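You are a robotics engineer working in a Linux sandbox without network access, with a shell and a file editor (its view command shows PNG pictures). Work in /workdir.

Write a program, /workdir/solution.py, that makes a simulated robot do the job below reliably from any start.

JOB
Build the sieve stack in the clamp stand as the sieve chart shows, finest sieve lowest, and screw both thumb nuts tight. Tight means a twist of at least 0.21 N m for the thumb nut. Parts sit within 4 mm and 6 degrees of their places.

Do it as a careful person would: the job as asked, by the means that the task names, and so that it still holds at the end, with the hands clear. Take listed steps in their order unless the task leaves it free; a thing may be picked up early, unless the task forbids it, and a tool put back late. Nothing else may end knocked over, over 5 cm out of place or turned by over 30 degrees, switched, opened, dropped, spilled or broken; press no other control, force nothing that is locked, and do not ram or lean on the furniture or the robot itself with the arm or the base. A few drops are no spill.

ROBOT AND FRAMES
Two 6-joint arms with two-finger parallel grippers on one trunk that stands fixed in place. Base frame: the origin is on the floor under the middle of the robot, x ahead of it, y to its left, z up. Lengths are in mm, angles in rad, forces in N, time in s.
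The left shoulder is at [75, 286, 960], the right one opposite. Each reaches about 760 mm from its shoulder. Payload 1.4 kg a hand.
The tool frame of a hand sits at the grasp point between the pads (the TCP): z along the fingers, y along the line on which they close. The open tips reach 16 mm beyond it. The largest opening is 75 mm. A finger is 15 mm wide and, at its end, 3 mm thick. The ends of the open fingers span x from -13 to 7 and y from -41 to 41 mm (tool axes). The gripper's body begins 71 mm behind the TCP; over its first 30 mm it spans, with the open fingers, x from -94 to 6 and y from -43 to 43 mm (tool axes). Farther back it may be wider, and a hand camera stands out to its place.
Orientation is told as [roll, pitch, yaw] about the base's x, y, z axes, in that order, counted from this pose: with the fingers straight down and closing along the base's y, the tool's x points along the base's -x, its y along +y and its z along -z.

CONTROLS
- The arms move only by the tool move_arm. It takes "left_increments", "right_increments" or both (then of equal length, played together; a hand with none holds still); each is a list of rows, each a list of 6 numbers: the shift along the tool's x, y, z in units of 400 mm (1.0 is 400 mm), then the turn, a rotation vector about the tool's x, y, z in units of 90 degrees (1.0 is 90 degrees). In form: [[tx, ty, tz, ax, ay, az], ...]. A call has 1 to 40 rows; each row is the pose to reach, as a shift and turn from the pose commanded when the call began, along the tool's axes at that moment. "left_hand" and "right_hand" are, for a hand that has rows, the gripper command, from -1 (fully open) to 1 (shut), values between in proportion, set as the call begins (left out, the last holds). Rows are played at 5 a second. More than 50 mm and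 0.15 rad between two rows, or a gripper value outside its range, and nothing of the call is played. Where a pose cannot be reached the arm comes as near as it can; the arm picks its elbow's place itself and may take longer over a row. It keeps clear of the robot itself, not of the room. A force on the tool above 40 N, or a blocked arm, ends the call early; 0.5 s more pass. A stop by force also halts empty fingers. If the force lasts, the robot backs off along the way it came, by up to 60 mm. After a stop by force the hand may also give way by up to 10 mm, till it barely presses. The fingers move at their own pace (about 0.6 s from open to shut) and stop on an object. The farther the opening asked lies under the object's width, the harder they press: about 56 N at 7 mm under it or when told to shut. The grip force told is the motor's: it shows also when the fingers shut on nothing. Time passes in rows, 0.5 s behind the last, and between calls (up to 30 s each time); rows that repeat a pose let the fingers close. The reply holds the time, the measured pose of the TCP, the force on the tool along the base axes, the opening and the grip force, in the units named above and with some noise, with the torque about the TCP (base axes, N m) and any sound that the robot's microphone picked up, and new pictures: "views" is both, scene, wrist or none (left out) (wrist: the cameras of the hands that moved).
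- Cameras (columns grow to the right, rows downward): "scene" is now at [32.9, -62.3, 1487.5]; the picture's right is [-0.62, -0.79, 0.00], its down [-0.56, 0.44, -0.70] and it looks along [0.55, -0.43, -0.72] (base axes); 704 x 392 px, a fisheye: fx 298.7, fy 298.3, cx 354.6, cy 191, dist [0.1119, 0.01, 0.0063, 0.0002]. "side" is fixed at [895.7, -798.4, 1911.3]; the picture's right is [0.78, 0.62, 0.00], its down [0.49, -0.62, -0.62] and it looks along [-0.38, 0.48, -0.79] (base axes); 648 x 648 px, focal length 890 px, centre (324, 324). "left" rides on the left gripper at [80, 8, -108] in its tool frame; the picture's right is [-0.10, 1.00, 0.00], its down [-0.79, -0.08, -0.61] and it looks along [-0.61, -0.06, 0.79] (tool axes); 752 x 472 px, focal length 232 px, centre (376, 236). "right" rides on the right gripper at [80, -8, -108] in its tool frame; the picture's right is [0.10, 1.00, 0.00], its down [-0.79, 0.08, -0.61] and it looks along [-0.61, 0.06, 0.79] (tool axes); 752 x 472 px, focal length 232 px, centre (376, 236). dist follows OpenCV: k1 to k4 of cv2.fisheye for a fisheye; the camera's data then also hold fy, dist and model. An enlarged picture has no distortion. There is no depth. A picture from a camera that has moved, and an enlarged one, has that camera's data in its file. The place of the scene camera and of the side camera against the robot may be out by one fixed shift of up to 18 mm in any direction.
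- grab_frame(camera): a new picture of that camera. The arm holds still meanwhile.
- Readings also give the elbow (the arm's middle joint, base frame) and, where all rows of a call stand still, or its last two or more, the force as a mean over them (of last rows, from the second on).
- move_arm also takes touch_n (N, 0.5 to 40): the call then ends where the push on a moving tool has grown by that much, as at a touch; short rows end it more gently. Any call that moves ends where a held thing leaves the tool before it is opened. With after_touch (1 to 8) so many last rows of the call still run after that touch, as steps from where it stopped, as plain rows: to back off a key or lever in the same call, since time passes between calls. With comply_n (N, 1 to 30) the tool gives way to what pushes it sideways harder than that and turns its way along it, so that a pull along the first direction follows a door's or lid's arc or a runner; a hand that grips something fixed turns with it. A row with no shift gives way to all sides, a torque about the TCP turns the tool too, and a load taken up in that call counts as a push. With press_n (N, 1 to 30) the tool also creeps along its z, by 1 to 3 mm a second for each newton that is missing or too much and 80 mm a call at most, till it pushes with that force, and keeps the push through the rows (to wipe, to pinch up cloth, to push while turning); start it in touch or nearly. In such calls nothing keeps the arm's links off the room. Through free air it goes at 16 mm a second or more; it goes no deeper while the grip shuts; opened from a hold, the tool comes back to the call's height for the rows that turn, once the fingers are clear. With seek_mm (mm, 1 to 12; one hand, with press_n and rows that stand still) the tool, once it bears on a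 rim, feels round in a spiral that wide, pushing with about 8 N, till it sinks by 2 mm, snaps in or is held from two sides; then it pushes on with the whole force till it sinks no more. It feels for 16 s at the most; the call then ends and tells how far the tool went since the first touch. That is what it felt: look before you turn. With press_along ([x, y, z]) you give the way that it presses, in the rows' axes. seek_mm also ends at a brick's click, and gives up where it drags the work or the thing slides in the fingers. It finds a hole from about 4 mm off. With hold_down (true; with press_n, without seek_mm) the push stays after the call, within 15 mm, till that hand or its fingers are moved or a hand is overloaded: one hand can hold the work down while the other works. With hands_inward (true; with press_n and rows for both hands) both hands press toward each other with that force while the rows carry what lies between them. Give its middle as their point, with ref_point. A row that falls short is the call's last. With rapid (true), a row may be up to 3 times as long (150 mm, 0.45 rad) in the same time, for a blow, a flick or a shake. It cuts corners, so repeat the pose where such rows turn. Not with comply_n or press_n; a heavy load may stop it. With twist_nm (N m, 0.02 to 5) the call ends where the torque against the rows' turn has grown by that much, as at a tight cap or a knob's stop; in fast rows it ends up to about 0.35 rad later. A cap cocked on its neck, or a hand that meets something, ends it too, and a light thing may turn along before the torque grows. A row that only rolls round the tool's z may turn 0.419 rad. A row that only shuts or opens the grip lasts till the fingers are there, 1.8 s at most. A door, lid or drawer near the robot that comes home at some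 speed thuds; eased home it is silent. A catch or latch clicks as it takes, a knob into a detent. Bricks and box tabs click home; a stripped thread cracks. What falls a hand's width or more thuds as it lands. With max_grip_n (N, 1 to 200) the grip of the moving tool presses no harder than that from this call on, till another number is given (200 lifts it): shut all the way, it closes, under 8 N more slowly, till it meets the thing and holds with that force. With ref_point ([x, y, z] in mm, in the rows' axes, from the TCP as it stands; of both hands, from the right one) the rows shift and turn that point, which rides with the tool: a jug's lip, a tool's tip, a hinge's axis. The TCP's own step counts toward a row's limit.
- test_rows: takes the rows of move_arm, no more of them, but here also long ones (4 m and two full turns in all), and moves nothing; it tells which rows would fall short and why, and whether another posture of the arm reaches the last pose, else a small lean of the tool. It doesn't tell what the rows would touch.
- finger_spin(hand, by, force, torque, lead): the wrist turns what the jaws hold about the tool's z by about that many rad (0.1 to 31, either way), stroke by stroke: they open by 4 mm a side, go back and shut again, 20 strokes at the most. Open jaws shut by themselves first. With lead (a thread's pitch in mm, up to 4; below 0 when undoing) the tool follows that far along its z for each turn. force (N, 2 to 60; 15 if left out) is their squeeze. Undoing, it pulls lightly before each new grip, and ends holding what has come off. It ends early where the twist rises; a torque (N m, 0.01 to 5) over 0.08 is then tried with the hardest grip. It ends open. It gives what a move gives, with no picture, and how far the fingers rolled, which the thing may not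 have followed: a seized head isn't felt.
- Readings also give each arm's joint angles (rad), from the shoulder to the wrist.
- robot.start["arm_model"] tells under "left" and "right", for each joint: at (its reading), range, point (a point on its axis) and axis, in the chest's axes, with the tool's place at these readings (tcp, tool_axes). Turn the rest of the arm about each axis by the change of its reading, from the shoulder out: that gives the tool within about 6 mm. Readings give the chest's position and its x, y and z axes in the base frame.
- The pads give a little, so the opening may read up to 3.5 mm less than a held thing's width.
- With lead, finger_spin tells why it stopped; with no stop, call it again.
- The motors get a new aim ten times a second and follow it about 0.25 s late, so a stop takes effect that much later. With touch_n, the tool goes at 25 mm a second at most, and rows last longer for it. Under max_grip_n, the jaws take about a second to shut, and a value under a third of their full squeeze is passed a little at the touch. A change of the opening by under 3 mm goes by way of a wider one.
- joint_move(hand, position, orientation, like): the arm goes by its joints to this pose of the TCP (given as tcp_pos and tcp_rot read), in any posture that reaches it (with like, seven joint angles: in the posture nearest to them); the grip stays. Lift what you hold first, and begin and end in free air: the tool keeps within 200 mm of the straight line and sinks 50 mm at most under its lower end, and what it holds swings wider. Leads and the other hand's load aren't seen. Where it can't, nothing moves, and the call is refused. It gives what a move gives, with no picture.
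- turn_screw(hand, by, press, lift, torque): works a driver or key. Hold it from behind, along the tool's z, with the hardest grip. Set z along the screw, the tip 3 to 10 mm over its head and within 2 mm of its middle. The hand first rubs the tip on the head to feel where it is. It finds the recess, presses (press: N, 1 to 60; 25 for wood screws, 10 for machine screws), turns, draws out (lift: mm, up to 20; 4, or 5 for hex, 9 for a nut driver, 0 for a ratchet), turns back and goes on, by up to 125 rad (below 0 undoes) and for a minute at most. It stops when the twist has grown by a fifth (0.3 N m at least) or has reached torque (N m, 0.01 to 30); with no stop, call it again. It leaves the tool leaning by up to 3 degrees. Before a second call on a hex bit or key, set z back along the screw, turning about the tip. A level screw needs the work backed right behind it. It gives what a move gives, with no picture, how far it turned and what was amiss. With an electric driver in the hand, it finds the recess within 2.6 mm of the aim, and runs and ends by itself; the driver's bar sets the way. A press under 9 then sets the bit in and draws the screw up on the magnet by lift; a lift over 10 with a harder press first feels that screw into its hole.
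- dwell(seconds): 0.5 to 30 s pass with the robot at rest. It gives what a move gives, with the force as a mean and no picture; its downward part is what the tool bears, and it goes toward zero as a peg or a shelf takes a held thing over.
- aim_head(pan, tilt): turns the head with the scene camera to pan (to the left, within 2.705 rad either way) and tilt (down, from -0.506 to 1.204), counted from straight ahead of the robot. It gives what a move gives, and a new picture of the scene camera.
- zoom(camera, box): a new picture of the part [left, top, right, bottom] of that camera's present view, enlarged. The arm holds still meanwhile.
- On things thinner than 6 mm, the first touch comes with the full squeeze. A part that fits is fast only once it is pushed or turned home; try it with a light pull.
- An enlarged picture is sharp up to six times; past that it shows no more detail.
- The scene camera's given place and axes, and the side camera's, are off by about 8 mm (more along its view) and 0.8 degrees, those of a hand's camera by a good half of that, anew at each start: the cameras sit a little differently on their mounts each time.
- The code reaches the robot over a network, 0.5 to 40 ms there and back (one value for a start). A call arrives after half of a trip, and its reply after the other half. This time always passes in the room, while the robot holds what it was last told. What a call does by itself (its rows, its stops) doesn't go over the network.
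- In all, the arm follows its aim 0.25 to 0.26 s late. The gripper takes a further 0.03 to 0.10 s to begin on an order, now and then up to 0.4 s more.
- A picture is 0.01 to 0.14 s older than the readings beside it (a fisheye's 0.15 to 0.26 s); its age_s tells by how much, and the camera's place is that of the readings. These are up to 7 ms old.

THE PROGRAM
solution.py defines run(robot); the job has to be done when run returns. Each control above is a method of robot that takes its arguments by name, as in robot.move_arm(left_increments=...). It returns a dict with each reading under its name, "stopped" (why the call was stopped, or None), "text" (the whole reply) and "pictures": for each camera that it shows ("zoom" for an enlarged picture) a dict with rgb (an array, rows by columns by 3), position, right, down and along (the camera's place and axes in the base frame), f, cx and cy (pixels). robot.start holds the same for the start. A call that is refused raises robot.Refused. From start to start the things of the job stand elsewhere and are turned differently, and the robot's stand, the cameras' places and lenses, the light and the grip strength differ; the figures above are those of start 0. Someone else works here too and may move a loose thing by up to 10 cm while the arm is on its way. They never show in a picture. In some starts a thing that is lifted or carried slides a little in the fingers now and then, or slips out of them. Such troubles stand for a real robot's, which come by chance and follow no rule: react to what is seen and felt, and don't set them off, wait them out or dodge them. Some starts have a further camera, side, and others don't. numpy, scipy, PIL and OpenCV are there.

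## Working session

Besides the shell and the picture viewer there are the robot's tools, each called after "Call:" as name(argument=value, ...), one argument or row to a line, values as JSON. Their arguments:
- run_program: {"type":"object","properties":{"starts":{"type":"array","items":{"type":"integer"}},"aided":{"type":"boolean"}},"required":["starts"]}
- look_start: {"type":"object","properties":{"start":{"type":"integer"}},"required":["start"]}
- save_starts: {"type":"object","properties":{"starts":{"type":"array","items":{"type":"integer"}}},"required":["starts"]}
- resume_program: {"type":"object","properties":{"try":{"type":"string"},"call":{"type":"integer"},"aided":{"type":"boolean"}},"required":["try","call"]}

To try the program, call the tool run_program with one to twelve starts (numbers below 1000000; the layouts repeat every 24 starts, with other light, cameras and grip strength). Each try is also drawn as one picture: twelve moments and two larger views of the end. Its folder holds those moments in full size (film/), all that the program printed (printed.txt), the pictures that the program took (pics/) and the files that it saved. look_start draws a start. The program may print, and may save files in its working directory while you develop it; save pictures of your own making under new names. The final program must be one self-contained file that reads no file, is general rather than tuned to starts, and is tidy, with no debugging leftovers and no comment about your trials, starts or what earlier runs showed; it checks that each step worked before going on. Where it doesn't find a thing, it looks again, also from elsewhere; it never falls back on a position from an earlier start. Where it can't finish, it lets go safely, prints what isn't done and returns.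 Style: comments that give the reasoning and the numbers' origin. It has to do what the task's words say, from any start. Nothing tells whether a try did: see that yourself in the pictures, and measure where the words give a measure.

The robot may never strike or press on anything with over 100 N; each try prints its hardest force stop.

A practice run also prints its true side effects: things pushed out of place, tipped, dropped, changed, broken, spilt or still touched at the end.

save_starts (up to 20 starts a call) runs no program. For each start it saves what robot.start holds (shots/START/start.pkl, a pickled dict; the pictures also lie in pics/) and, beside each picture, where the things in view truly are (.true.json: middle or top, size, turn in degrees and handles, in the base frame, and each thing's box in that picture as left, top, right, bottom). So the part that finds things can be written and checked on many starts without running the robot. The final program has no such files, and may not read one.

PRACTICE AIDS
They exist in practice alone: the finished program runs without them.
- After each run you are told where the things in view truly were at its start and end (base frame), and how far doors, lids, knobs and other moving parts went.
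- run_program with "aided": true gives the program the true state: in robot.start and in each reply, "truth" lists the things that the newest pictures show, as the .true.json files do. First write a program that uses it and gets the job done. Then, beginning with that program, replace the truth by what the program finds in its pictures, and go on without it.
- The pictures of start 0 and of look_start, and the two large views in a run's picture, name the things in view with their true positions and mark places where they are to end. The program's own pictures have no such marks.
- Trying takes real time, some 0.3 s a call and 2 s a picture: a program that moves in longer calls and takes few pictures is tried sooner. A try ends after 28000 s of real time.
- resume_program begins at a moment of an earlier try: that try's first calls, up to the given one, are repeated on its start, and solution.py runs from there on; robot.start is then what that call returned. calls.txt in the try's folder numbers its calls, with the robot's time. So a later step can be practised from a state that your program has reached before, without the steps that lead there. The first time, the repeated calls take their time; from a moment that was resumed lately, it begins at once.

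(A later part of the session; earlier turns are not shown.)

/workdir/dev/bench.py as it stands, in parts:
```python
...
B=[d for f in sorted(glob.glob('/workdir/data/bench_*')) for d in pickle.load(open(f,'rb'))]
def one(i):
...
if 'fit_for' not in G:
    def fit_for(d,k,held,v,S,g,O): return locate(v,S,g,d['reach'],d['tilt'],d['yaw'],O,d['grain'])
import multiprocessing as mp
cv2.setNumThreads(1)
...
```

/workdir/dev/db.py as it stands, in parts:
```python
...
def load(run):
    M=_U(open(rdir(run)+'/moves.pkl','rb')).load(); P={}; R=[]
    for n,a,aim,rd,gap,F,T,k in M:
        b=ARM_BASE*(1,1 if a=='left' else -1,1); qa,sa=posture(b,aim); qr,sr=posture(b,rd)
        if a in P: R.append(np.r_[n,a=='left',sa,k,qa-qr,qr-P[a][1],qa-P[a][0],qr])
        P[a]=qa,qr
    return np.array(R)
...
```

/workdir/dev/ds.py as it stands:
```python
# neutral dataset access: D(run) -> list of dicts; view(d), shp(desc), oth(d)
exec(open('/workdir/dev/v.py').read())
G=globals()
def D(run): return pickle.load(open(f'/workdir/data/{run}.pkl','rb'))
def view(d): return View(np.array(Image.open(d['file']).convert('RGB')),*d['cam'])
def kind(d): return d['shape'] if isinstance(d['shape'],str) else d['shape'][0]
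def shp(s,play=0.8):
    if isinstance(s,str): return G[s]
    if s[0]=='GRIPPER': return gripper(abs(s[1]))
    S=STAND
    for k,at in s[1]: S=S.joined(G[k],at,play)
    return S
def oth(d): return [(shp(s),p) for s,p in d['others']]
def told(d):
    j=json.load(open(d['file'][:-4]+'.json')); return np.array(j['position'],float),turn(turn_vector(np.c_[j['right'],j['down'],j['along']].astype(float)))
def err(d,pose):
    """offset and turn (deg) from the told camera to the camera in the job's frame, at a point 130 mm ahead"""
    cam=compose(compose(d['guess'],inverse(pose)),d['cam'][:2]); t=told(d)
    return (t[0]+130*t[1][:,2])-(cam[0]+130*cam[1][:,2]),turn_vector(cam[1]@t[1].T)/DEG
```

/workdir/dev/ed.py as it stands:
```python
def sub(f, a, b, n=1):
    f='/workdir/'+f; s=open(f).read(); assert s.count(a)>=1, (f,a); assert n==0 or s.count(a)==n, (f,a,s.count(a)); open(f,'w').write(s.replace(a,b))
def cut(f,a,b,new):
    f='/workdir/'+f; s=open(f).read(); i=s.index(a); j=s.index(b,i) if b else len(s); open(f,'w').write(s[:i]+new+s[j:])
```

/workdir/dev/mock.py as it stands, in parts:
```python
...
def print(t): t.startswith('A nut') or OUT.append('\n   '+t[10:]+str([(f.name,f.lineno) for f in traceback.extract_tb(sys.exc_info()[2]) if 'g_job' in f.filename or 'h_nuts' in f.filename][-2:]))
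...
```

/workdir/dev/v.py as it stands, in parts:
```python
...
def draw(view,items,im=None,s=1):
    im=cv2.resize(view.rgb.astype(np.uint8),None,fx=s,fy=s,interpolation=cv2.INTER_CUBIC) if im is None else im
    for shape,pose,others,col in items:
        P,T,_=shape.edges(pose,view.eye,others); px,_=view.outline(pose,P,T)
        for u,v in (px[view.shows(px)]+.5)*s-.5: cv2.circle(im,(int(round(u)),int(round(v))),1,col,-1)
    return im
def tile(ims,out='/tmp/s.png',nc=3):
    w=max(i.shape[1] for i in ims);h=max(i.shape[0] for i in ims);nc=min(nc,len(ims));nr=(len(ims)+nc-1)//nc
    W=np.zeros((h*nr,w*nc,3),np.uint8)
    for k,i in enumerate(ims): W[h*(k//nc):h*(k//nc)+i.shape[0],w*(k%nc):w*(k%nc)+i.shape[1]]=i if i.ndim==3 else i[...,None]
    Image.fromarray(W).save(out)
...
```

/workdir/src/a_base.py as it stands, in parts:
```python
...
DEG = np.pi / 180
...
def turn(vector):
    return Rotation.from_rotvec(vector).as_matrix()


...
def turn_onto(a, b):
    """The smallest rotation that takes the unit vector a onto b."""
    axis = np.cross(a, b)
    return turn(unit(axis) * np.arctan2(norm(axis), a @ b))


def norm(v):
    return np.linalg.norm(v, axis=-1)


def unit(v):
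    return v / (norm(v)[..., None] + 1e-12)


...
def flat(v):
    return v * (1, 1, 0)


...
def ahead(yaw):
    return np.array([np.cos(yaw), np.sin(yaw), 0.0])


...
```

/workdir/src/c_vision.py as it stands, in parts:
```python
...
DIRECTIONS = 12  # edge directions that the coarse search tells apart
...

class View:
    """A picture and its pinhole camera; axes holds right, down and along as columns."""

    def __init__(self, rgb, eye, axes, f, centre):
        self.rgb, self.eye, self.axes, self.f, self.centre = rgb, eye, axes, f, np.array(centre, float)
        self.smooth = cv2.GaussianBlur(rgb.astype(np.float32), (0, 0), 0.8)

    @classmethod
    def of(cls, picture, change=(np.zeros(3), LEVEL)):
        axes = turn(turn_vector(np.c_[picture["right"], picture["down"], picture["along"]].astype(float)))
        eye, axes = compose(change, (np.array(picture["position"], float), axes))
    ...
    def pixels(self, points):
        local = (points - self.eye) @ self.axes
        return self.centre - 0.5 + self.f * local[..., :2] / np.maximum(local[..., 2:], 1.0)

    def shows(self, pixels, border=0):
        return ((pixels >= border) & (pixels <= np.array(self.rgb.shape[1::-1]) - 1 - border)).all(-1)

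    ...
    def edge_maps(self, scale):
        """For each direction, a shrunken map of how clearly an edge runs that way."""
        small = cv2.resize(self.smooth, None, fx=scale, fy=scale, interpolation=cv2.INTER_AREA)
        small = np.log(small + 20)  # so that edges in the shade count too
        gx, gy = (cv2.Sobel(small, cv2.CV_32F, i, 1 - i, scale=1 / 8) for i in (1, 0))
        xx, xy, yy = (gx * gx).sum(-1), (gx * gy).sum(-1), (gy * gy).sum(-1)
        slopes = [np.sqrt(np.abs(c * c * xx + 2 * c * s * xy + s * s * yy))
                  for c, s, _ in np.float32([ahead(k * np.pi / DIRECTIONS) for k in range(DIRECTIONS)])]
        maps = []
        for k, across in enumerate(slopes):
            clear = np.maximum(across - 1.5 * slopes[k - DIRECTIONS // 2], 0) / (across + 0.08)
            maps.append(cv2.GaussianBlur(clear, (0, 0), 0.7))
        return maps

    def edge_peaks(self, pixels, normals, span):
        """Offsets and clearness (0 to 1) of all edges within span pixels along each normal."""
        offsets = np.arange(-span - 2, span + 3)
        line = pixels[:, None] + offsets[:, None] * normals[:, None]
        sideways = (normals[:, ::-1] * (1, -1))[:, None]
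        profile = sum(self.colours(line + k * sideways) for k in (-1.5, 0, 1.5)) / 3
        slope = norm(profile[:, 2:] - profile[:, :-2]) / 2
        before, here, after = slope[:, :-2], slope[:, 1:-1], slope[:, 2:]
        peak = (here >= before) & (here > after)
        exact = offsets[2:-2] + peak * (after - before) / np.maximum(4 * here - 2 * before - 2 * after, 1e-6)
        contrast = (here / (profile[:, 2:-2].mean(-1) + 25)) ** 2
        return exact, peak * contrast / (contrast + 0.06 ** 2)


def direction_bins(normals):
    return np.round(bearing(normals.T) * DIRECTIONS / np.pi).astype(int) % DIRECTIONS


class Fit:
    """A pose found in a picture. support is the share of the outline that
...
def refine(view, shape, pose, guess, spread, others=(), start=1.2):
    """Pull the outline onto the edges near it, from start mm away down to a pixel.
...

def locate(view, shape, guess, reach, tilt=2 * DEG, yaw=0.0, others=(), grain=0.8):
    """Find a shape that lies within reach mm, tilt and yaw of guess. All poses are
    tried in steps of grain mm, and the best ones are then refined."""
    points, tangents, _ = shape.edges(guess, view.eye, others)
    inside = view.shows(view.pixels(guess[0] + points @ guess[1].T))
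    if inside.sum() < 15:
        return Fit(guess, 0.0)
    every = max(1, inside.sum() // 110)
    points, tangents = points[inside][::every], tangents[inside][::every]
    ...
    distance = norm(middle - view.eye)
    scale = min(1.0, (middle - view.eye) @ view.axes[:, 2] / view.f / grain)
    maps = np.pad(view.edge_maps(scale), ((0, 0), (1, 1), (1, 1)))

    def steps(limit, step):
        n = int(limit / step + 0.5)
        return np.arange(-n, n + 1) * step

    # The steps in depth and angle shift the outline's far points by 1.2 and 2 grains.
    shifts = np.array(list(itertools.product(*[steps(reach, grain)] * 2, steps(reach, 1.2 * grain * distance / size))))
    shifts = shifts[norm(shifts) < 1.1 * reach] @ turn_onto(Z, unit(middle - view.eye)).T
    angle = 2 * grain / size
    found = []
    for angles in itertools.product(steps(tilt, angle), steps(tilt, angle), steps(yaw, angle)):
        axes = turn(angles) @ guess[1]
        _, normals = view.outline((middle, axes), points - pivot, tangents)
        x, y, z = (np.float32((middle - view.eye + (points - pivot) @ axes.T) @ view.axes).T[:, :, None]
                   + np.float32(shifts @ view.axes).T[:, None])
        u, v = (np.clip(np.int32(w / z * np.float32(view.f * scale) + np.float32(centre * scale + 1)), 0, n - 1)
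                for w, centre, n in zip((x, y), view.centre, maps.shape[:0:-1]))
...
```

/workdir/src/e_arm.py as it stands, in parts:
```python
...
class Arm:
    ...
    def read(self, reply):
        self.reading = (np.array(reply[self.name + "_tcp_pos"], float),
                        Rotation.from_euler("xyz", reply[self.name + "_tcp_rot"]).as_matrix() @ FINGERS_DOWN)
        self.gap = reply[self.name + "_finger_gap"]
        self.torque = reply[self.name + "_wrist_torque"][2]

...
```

```bash
cd /workdir && export OMP_NUM_THREADS=1 OPENBLAS_NUM_THREADS=1; time python3 dev/bench.py; cat > /tmp/a.py <<'E'
exec(open('/workdir/dev/ds.py').read())
ims=[]
for run,ns in (('031_start54',(59,183,240)),('030_start60',(306,368)),('031_start51',(666,))):
    for d in pickle.load(open(f'/workdir/data/bench_{run}.pkl','rb')):
        if d['n'] in ns and d['refsup']<.51:
            S=shp(d['shape']); S.places=d['places']; ims.append(cv2.resize(draw(view(d),[(S,d['ref'],oth(d),(0,255,255))])[::-1,::-1],None,fx=.85,fy=.85,interpolation=cv2.INTER_AREA))
tile(ims,nc=3)
E
python3 /tmp/a.py
```

```text
250 bad 6 time 180 mean loss 0.01 min support [0.33 0.35 0.37 0.39]
60:306 SIEVE r5 0.43>0.35 1.3mm 2.1d; 51:329 ASM r30 0.70>0.52 2.4mm 2.1d; 51:492 ASM r30 0.75>0.54 4.0mm 3.1d; 51:519 ASM r27 0.71>0.55 3.6mm 2.5d; 54:240 SIEVE r7 0.49>0.37 3.4mm 0.5d; 54:431 ASM r30 0.58>0.33 12.9mm 3.8d
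real	1m36.700s
user	3m4.883s
sys	0m2.538s
```

View /tmp/s.png

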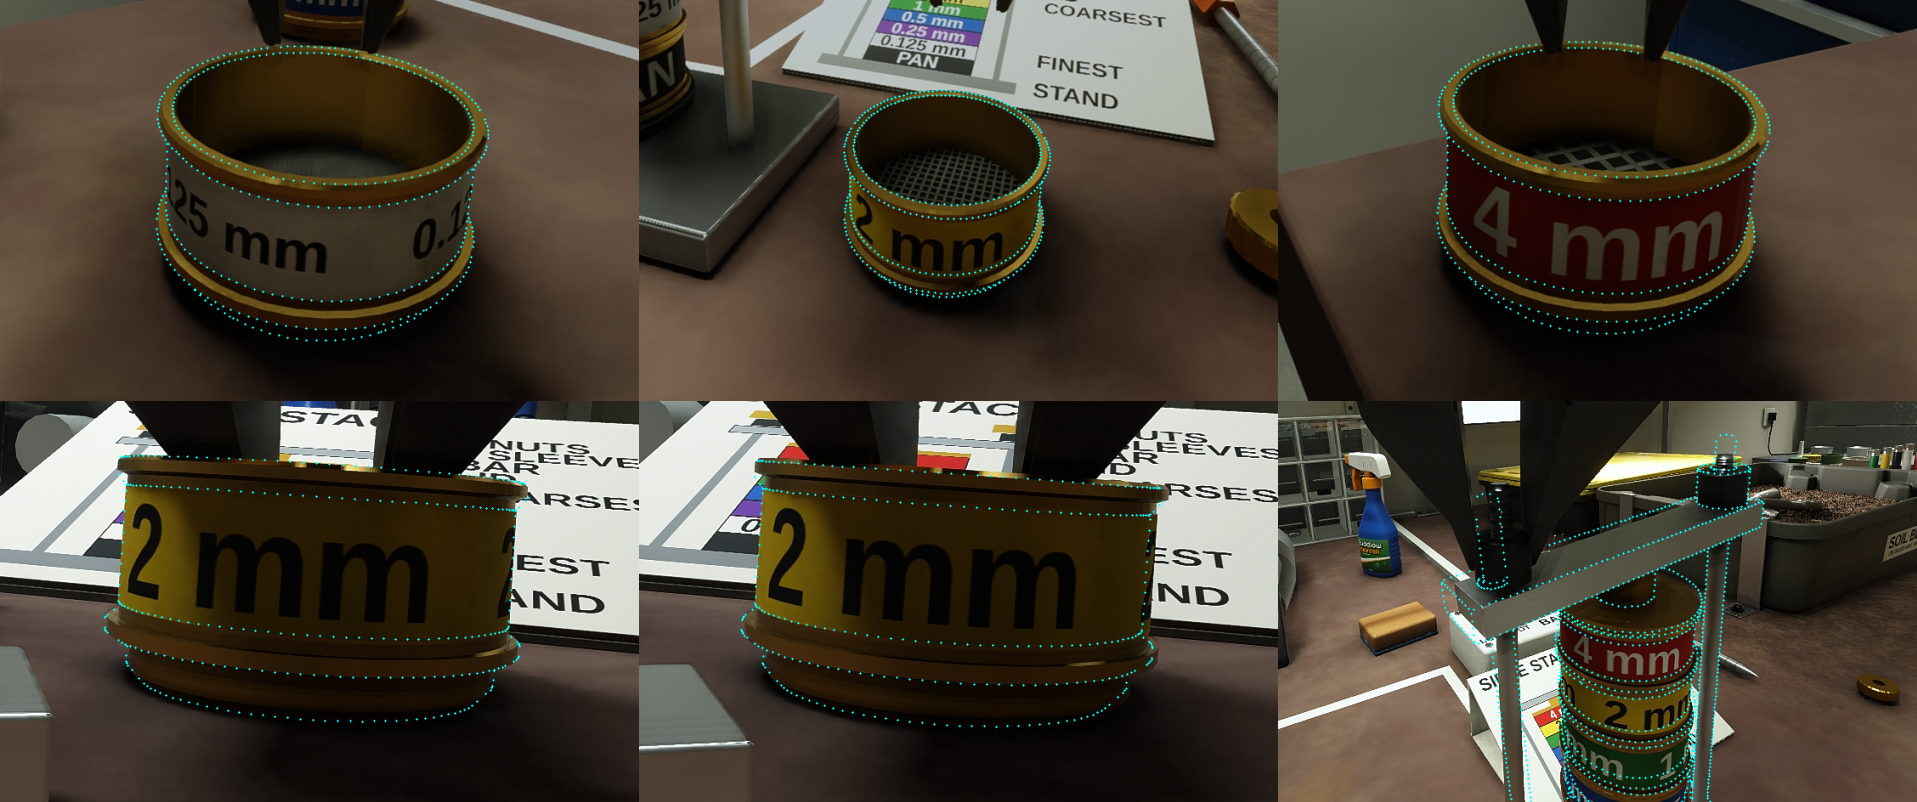

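```bash
cd /workdir && cat > /tmp/e.py <<'E'
exec(open('/workdir/dev/ed.py').read())
cut('src/c_vision.py','def locate(',None,'''def search(view, edges, guess, reach, angles, grain, count):
    """Try all poses within reach mm and these angles of guess, in steps of grain mm.
    Returns the best ones whose outlines differ in the picture."""
    points, tangents = edges
    pivot = points.mean(0)
    size = np.percentile(norm(points - pivot), 90)
    middle = guess[0] + guess[1] @ pivot
    scale = min(1.0, round((middle - view.eye) @ view.axes[:, 2] / view.f / grain, 2))
    maps = view.edge_maps(scale)

    def steps(limit, step):
        n = int(limit / step + 0.7)
        return np.arange(-n, n + 1) * step

    # The steps in depth and angle shift the outline's far points by 1.2 and 1.6 grains.
    deep = 1.2 * grain * norm(middle - view.eye) / size
    shifts = np.array(list(itertools.product(*[steps(reach, grain)] * 2, steps(reach, deep))))
    shifts = shifts[norm(shifts) < reach + deep] @ turn_onto(Z, unit(middle - view.eye)).T
    found = []
    for vector in itertools.product(*(steps(angle, 1.6 * grain / size) for angle in angles)):
        axes = turn(vector) @ guess[1]
        _, normals = view.outline((middle, axes), points - pivot, tangents)
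        x, y, z = (np.float32((middle - view.eye + (points - pivot) @ axes.T) @ view.axes).T[:, :, None]
                   + np.float32(shifts @ view.axes).T[:, None])
        u, v = (np.clip(np.int32(w / z * np.float32(view.f * scale) + np.float32(centre * scale)), 0, n - 1)
                for w, centre, n in zip((x, y), view.centre, maps.shape[:0:-1]))
        scores = maps[direction_bins(normals)[:, None], v, u].mean(0)
        found += [(scores[i], (middle + shifts[i] - axes @ pivot, axes)) for i in np.argsort(-scores)[:20]]
    found.sort(key=lambda f: -f[0])
    best, outlines = [], []
    for score, pose in found:
        if len(best) == count or score < 0.75 * found[0][0]:
            break
        outline = view.pixels(pose[0] + points @ pose[1].T)
        if all(norm(outline - other).mean() > 1.5 / scale for other in outlines):
            best.append(pose)
            outlines.append(outline)
    return best


def locate(view, shape, guess, reach, tilt, yaw=0.0, others=()):
    """Find a shape that lies within reach mm, tilt and yaw of guess. A wide search goes in coarse steps;
    as rims show several edges within 2 mm, each of its finds is then followed up in fine ones."""
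    points, tangents, _ = shape.edges(guess, view.eye, others)
    shown = np.flatnonzero(view.shows(view.pixels(guess[0] + points @ guess[1].T)))
    if len(shown) < 15:
        return Fit(guess, 0.0)
    some = shown[np.linspace(0, len(shown) - 1, 150).astype(int)]
    edges, angles = (points[some], tangents[some]), np.array([tilt, tilt, yaw])
    fine = min(0.45 * shape.step, 0.8)
    grain = max(fine, reach / 22)
    poses = search(view, edges, guess, reach, angles, grain, 5)
    if grain > fine:
        poses = [near for pose in poses
                 for near in search(view, edges, pose, 2.5 * grain, np.minimum(angles, 1.5 * DEG), fine, 1)]
    spread = np.r_[[reach] * 3, angles] / 2
    return max((refine(view, shape, pose, guess, spread, others, 1.3 * fine) for pose in poses),
               key=lambda fit: fit.support)


''')
sub('src/c_vision.py','''        """For each direction, a shrunken map of how clearly an edge runs that way."""
''','''        """For each direction, a shrunken map of how clearly an edge runs that way."""
''')
sub('src/c_vision.py','''            maps.append(cv2.GaussianBlur(clear, (0, 0), 0.7))
        return maps
''','''            maps.append(np.pad(cv2.GaussianBlur(clear, (0, 0), 0.7)[1:-1, 1:-1], 1))
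        return np.array(maps)
''')
sub('dev/bench.py',"return locate(v,S,g,d['reach'],d['tilt'],d['yaw'],O,d['grain'])","return locate(v,S,g,d['reach'],*((d['tilt'],d['yaw']) if held else np.array([1,d['yaw']>0])*(1+d['reach']/15)*DEG),O)")
E
python3 /tmp/e.py; export OMP_NUM_THREADS=1 OPENBLAS_NUM_THREADS=1; time python3 dev/bench.py
```

```text
Still running in the background as job /tmp/bash_jobs.1000/7099e6439c68 (pid 6381).
```

```bash
J=/tmp/bash_jobs.1000/7099e6439c68; cat $J/stdout $J/stderr; cat $J/rc; ps aux --sort=-%cpu | head -5 | cut -c1-150; free -m
```

```text
250 bad 1 time 1144 mean loss 0.004 min support [0.39 0.4  0.43 0.45]
54:56 SIEVE r25 0.54>0.45 1.4mm 0.8d

real	9m48.066s
user	18m4.392s
sys	1m6.319s
0
USER       PID %CPU %MEM    VSZ   RSS TTY      STAT START   TIME COMMAND
root         1  0.2  0.3  66196 13764 ?        S<Ll 12:48   1:14 /process_api --firecracker-init --addr 0.0.0.0:2024 --max-ws-buffer-size 32768 --bloc
root      5532  0.0  0.0      0     0 ?        I    18:39   0:00 [kworker/0:2-events]
root       443  0.0  0.0   5544  1100 ?        Sl   12:48   0:03 line_io_tools/binary_backend --uid 1000 --gid 1000 --startup-timeout 60 --env {"AWS_C
               total        used        free      shared  buff/cache   available
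Mem:            3984         277        3798          13          64        3706
Swap:              0           0           0
```

```bash
cd /workdir && cat > /tmp/e.py <<'E'
exec(open('/workdir/dev/ed.py').read())
f='src/c_vision.py'
sub(f,'limit / step + 0.7','limit / step + 0.5'); sub(f,'1.6 * grain / size','2 * grain / size'); sub(f,'1.2 and 1.6 grains','1.2 and 2 grains')
sub(f,'len(shown) - 1, 150','len(shown) - 1, 110'); sub(f,'grain = max(fine, reach / 22)','grain = max(fine, reach / 15)'); sub(f,'norm(shifts) < reach + deep','norm(shifts) < reach + deep / 2')
sub(f,'''        found += [(scores[i], (middle + shifts[i] - axes @ pivot, axes)) for i in np.argsort(-scores)[:20]]''','''        top = np.argsort(-scores)[:12]
        found += zip(scores[top], zip(middle + shifts[top] - axes @ pivot, itertools.repeat(axes)))''')
sub(f,"    if grain > fine:","    if grain > 1.3 * fine:")
sub(f,"np.minimum(angles, 1.5 * DEG)","np.minimum(angles, 1.2 * DEG)")
E
python3 /tmp/e.py; export OMP_NUM_THREADS=1 OPENBLAS_NUM_THREADS=1; time timeout 500 python3 dev/bench.py
```

```text
250 bad 4 time 157 mean loss 0.008 min support [0.33 0.37 0.38 0.41]
51:344 ASM r27 0.72>0.55 5.6mm 2.0d; 54:289 SIEVE r25 0.52>0.41 2.0mm 0.7d; 54:294 SIEVE r7 0.52>0.33 5.2mm 1.3d; 54:383 BAR r25 0.78>0.45 32.3mm 5.7d
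real	1m24.164s
user	2m40.825s
sys	0m3.311s
```

```bash
cd /workdir && cat > /tmp/a.py <<'E'
exec(open('/workdir/dev/bench.py').read().split('import multiprocessing')[0])
ims=[]; _s=search
def search(view,edges,guess,reach,angles,grain,count):
    R=_s(view,edges,guess,reach,angles,grain,count); P,T=edges
    middle=guess[0]+guess[1]@P.mean(0); scale=min(1.0, round((middle - view.eye) @ view.axes[:, 2] / view.f / grain, 2)); maps=view.edge_maps(scale)
    def sc(pose):
        px,n=view.outline(pose,P,T); u,v=np.clip(((px+.5)*scale).astype(int),0,np.array(maps.shape[:0:-1])-1).T; return round(float(maps[direction_bins(n),v,u].mean()),3)
    if count>1:
        print(grain,scale,'ref',sc(REF),[(sc(p),round(float(norm(p[0]+p[1]@P.mean(0)-REF[0]-REF[1]@P.mean(0))),1)) for p in R])
        ims.append(cv2.resize((maps.max(0)*400).clip(0,255).astype(np.uint8),(600,376),interpolation=cv2.INTER_NEAREST)[::-1,::-1]); ims.append(cv2.resize(draw(view,[(SS,R[0],[],(0,255,255))]),(600,376))[::-1,::-1])
    return R
for i,d in enumerate(B):
    if (d['run'][-2:],d['n']) in(('54',294),('54',383),('51',344)): REF=d['ref']; SS=shp(d['shape']); print(one(i))
tile(ims[::2]+ims[1::2],nc=3)
E
python3 /tmp/a.py
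```

```text
1.8 0.2 ref 0.312 [(0.355, 7.4), (0.375, 16.9), (0.317, 7.6), (0.307, 12.4), (0.301, 17.0)]
('51', 344, 'ASM', 27, np.float64(0.7239616736973257), np.float64(0.5545515285450491), np.float64(5.56356329584852), np.float64(1.9730645460437282), 1.006757953)
0.675 0.22 ref 0.561 [(0.571, 2.3), (0.552, 5.4), (0.543, 2.3), (0.534, 5.4), (0.534, 5.6)]
('54', 294, 'SIEVE', 7, np.float64(0.5199853868823148), np.float64(0.3302491092133099), np.float64(5.188159424232139), np.float64(1.319913353468396), 0.1452948140000001)
1.6666666666666667 0.19 ref 0.568 [(0.443, 40.2), (0.442, 41.5), (0.437, 37.2), (0.434, 37.2), (0.428, 34.3)]
('54', 383, 'BAR', 25, np.float64(0.783006060314941), np.float64(0.44821716662155203), np.float64(32.343251270968054), np.float64(5.696965061721092), 0.5927739239999998)
```

View /tmp/s.png

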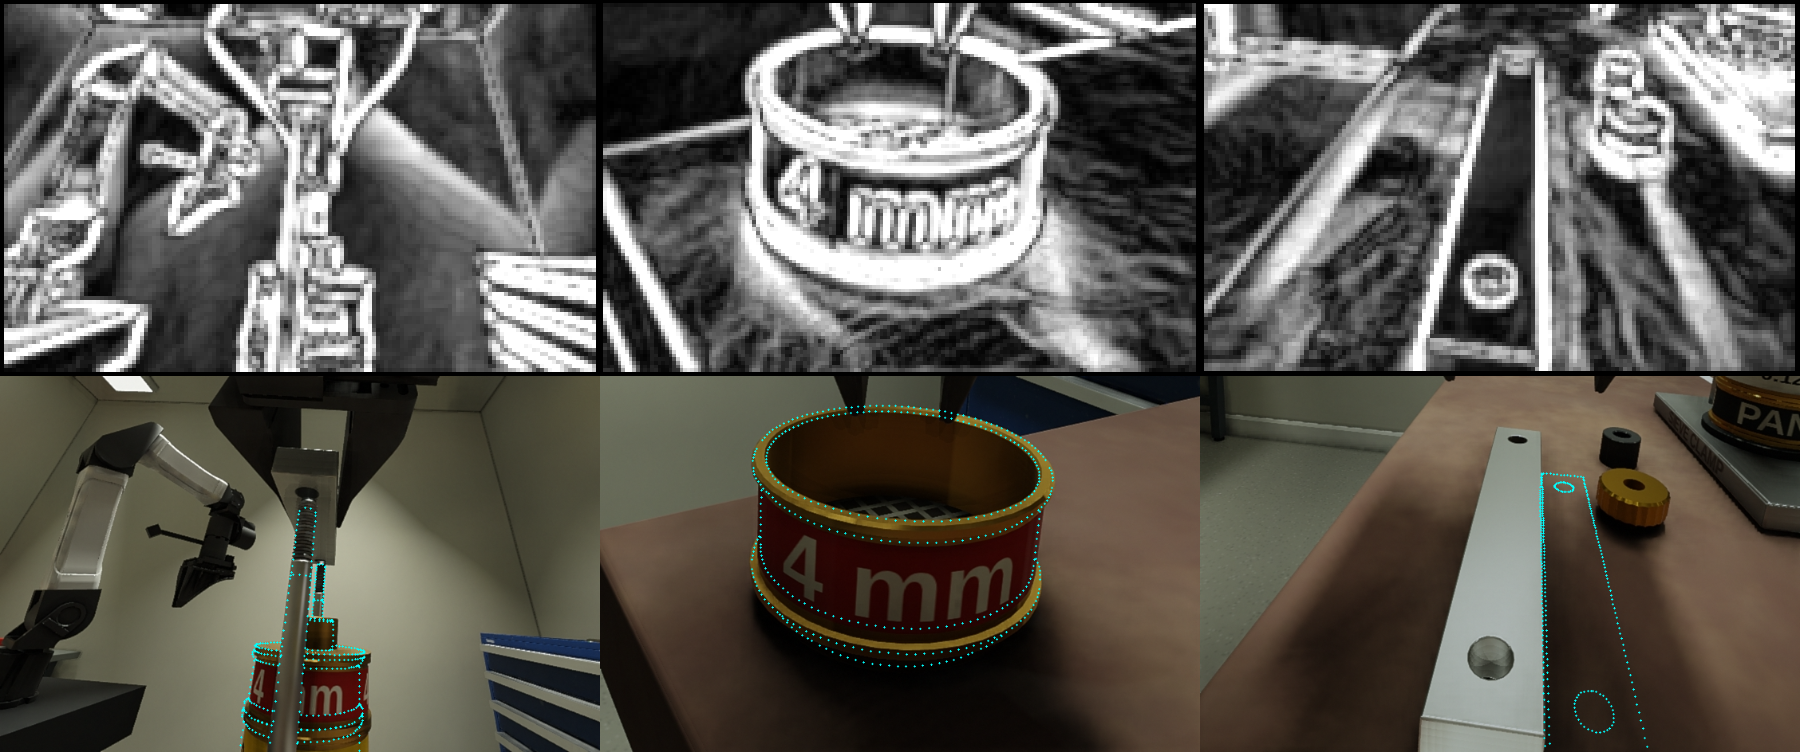

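```bash
cd /workdir && cat > /tmp/x1.py <<'E'
PP=eval(os.environ.get('PP','{}')); K=PP.get('K',2.5); C=PP.get('C',.06); BL=PP.get('BL',.5)
def edge_maps(self, scale):
    c=self.__dict__.setdefault('maps',{})
    if scale in c: return c[scale]
    finer=min(1,K*scale)
    small = np.log(cv2.resize(self.smooth, None, fx=finer, fy=finer, interpolation=cv2.INTER_AREA) + 20)
    gx, gy = (cv2.Sobel(small, cv2.CV_32F, i, 1 - i, scale=1 / 8) for i in (1, 0))
    xx, xy, yy = (np.einsum('ijk,ijk->ij',a,b) for a,b in((gx,gx),(gx,gy),(gy,gy)))
    ways=np.float32([ahead(k * np.pi / DIRECTIONS)[:2] for k in range(DIRECTIONS)])
    slopes = [np.sqrt(np.abs(c * c * xx + 2 * c * s * xy + s * s * yy)) for c, s in ways]
    maps = []
    for k, across in enumerate(slopes):
        step=np.round(ways[k][::-1]).astype(int)
        crest=across>=np.maximum(np.roll(across,step,(0,1)),np.roll(across,-step,(0,1)))
        clear = crest*np.maximum(across - 1.5 * slopes[k - DIRECTIONS // 2], 0) / (across + C)
        clear=cv2.resize(cv2.dilate(clear,np.ones((3,3))),None,fx=scale/finer,fy=scale/finer,interpolation=cv2.INTER_AREA)
        maps.append(np.pad(cv2.GaussianBlur(clear, (0, 0), BL)[1:-1, 1:-1], 1))
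    c[scale]=np.array(maps); return c[scale]
View.edge_maps=edge_maps
E
export OMP_NUM_THREADS=1 OPENBLAS_NUM_THREADS=1; X=/tmp/x1.py timeout 500 python3 dev/bench.py;  PP="dict(BL=.8)" X=/tmp/x1.py timeout 500 python3 dev/bench.py; S=1 PP="dict(BL=.8)" X=/tmp/x1.py timeout 500 python3 dev/bench.py
```

```text
250 bad 1 time 160 mean loss 0.004 min support [0.34 0.42 0.44 0.46]
54:56 SIEVE r25 0.54>0.44 2.0mm 0.6d
250 bad 1 time 160 mean loss 0.005 min support [0.34 0.39 0.42 0.47]
51:344 ASM r27 0.72>0.56 4.1mm 2.2d
250 bad 1 time 166 mean loss 0.006 min support [0.38 0.38 0.38 0.45]
51:344 ASM r27 0.72>0.51 4.2mm 0.5d
```

```bash
cd /workdir && cat > /tmp/e.py <<'E'
exec(open('/workdir/dev/ed.py').read())
f='src/c_vision.py'
cut(f,'    def edge_maps(','    def edge_peaks','''    def edge_maps(self, scale):
        """For each direction, a shrunken map of how clearly an edge runs that way. Edges are found at a finer
        scale and thinned to their crests, so that close ones stay apart and soft shadows count for little."""
        finer = min(1.0, 2.5 * scale)
        small = np.log(shrunk(self.smooth, finer) + 20)  # so that edges in the shade count too
        gx, gy = (cv2.Sobel(small, cv2.CV_32F, i, 1 - i, scale=1 / 8) for i in (1, 0))
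        xx, xy, yy = (np.einsum("ijk,ijk->ij", a, b) for a, b in ((gx, gx), (gx, gy), (gy, gy)))
        ways = np.float32([ahead(k * np.pi / DIRECTIONS)[:2] for k in range(DIRECTIONS)])
        slopes = [np.sqrt(np.abs(c * c * xx + 2 * c * s * xy + s * s * yy)) for c, s in ways]
        maps = []
        for k, (across, step) in enumerate(zip(slopes, ways.round().astype(int))):
            crest = across >= np.maximum(np.roll(across, step, (1, 0)), np.roll(across, -step, (1, 0)))
            clear = crest * np.maximum(across - 1.5 * slopes[k - DIRECTIONS // 2], 0) / (across + FAINT)
            spread = cv2.GaussianBlur(shrunk(cv2.dilate(clear, np.ones((3, 3))), scale / finer), (0, 0), 0.6)
            maps.append(np.pad(spread[1:-1, 1:-1], 1))
        return np.array(maps)

''')
sub(f,'''0, 0), 0.8)

    @classmethod''','''0, 0), 0.8)
        self.maps = {}

    @classmethod''')
sub(f,"    maps = view.edge_maps(scale)\n","    if scale not in view.maps:\n        view.maps[scale] = view.edge_maps(scale)\n    maps = view.maps[scale]\n")
sub(f,'contrast + 0.06 ** 2','contrast + FAINT ** 2')
sub(f,'''

class View:''','''FAINT = 0.06  # an edge counts by half where the brightness changes by this share a pixel


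def shrunk(picture, scale):
    return cv2.resize(picture, None, fx=scale, fy=scale, interpolation=cv2.INTER_AREA)


class View:''')
E
python3 /tmp/e.py; sed -n 1,16p src/c_vision.py; cat > dev/decoy.py <<'E'
exec(open('/workdir/dev/bench.py').read().split('import multiprocessing')[0])
import multiprocessing as mp
cv2.setNumThreads(1)
def true(i):
    d=B[i]; S=shp(d['shape']); S.places=d['places']; return kind(d),refine(view(d),S,d['ref'],d['ref'],(3,3,3,.02,.02,.02*(d['yaw']>0)),oth(d),1.3*min(.45*S.step,.8)).support
def decoy(i):
    # the same camera and guess, on the picture of a look at another kind of thing
    d=B[i]; rng=np.random.default_rng(i); k=kind(d); o=[e for e in B if kind(e)!=k and not(k in('ASM','STAND') and kind(e) in('ASM','STAND')) and abs(e['n']-d['n'])>150]; e=o[rng.integers(len(o))]
    return k,locate(view(d|dict(file=e['file'])),shp(d['shape']),d['ref'],d['reach'],2*DEG,2*DEG*(d['yaw']>0),oth(d)).support
I=[i for i,d in enumerate(B) if kind(d)!='ASM' or i%3==0]
for FAINT in (.06,.04):
    with mp.Pool(2) as p: T=p.map(true,I); F=p.map(decoy,I)
    for k in sorted({k for k,_ in T}):
        t=np.array([s for j,s in T if j==k]); f=np.array([s for j,s in F if j==k]); print(FAINT,k,len(t),'true',np.percentile(t,(0,10,50)),'false',np.percentile(f,(50,90,100)))
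E
export OMP_NUM_THREADS=1 OPENBLAS_NUM_THREADS=1; timeout 550 python3 dev/decoy.py
```

```text
# ---------------------------------------------------------------------------
# Seeing: lay a shape's edges onto the edges in a picture.
# ---------------------------------------------------------------------------

DIRECTIONS = 12  # edge directions that the coarse search tells apart
ENOUGH_SUPPORT = 0.42  # an outline laid on mere clutter finds edges along a third of its length
FAINT = 0.06  # an edge counts by half where the brightness changes by this share a pixel


def shrunk(picture, scale):
    return cv2.resize(picture, None, fx=scale, fy=scale, interpolation=cv2.INTER_AREA)


class View:
    """A picture and its pinhole camera; axes holds right, down and along as columns."""

0.06 ASM 37 true [0.56 0.62 0.66] false [0.13 0.23 0.42]
0.06 BAR 30 true [0.53 0.63 0.72] false [0.26 0.36 0.5 ]
0.06 LID 11 true [0.56 0.59 0.69] false [0.16 0.24 0.29]
0.06 NUT 13 true [0.55 0.59 0.69] false [0.21 0.29 0.35]
0.06 SIEVE 62 true [0.33 0.51 0.63] false [0.19 0.26 0.49]
0.06 SLEEVE 15 true [0.61 0.65 0.74] false [0.29 0.41 0.49]
0.06 STAND 14 true [0.51 0.53 0.62] false [0.12 0.25 0.27]
0.04 ASM 37 true [0.6  0.66 0.69] false [0.15 0.25 0.45]
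0.04 BAR 30 true [0.55 0.67 0.75] false [0.29 0.39 0.54]
0.04 LID 11 true [0.62 0.65 0.74] false [0.19 0.27 0.32]
0.04 NUT 13 true [0.59 0.63 0.73] false [0.25 0.32 0.43]
0.04 SIEVE 62 true [0.38 0.54 0.65] false [0.22 0.29 0.51]
0.04 SLEEVE 15 true [0.68 0.71 0.79] false [0.3  0.43 0.52]
0.04 STAND 14 true [0.55 0.56 0.67] false [0.15 0.28 0.34]
```

```bash
cd /workdir && export OMP_NUM_THREADS=1 OPENBLAS_NUM_THREADS=1; for w in 1.3 0.9 0.6; do sed -i -E "s/others, [0-9.]+ \* fine\)/others, $w * fine)/" src/c_vision.py; echo $w; S=2 timeout 500 python3 dev/bench.py; done
```

```text
1.3
250 bad 2 time 153 mean loss 0.006 min support [0.36 0.37 0.4  0.47]
60:202 SIEVE r5 0.59>0.49 5.4mm 9.5d; 54:227 ASM r45 0.65>0.56 2.5mm 3.2d
0.9
250 bad 3 time 147 mean loss 0.005 min support [0.39 0.41 0.42 0.45]
60:202 SIEVE r5 0.59>0.49 5.4mm 9.4d; 54:43 STAND r7 0.52>0.46 3.8mm 0.7d; 54:227 ASM r45 0.65>0.56 2.5mm 3.3d
0.6
250 bad 4 time 154 mean loss 0.005 min support [0.41 0.44 0.44 0.46]
60:202 SIEVE r5 0.59>0.48 5.4mm 9.3d; 51:772 SLEEVE r25 0.80>0.52 2.8mm 1.1d; 54:43 STAND r7 0.52>0.46 3.8mm 0.7d; 54:227 ASM r45 0.65>0.56 2.5mm 3.3d
```

```bash
cd /workdir && sed -i -E "s/others, [0-9.]+ \* fine\)/others, fine)/" src/c_vision.py; cat > /tmp/a.py <<'E'
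exec(open('/workdir/dev/bench.py').read().split('import multiprocessing')[0])
rows=[]
for d in B:
    if kind(d) not in('ASM','STAND') or d['refsup']<.55: continue
    S=shp(d['shape']); S.places=d['places']; v=view(d); pose=d['ref']; P,T,O=S.edges(pose,v.eye,oth(d)); px,N=v.outline(pose,P,T); ok=v.shows(px,6)
    plate=(ok&(O==2)).sum(); out=[]
    for sel in ((O<2)&(P[:,2]<215),(O<2)&(P[:,2]>220),(O>3)&(O<11)):
        k=ok&sel&(np.abs(T[:,2])>.95)
        if k.sum()<12: out+=[np.nan]; continue
        w=pose[0]+P[k]@pose[1].T; rad=unit(flat(P[k]-S.places[O[k]]))@pose[1].T; rate=((v.pixels(w+.01*rad)-px[k])*N[k]).sum(1)/.01
        off,cl=v.edge_peaks(px[k],N[k],5); sh=cl*np.exp(-.5*(off/rate[:,None]/.4)**2); j=sh.argmax(1); m=off[np.arange(len(j)),j]/rate; g=sh.max(1)>.3
        side=np.cross(w-v.eye,rad)[:,2]>0
        out+=[(np.median(m[g&side])+np.median(m[g&~side]))/2 if (g&side).sum()>3 and (g&~side).sum()>3 else np.nan]
    rows.append((plate,abs(v.axes[1,2])>.8,norm(flat(v.eye-pose[0])),v.f/norm(flat(v.eye-pose[0])),*out))
R=np.array(rows); np.set_printoptions(precision=3)
for nm,k in (('plate near',(R[:,0]>60)&(R[:,2]<200)),('plate far',(R[:,0]>60)&(R[:,2]>=200)),('top front',(R[:,0]<=60)&(R[:,1]==0)),('end on',R[:,1]==1)): print(nm,k.sum(),np.nanmean(R[k,2:],0),np.nanstd(R[k,4:],0))
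E
python3 /tmp/a.py 2>&1 | grep -v -i warn
```

```text
plate near 19 [166.453   2.282  -0.16    0.321   0.138] [0.083 0.    0.067]
plate far 49 [251.434   1.491  -0.156   0.056   0.077] [0.064 0.194 0.063]
top front 25 [176.463   3.313  -0.002   0.063   0.11 ] [0.05  0.084 0.079]
end on 21 [160.249   2.099  -0.022  -0.033   0.024] [0.047 0.156 0.067]
```

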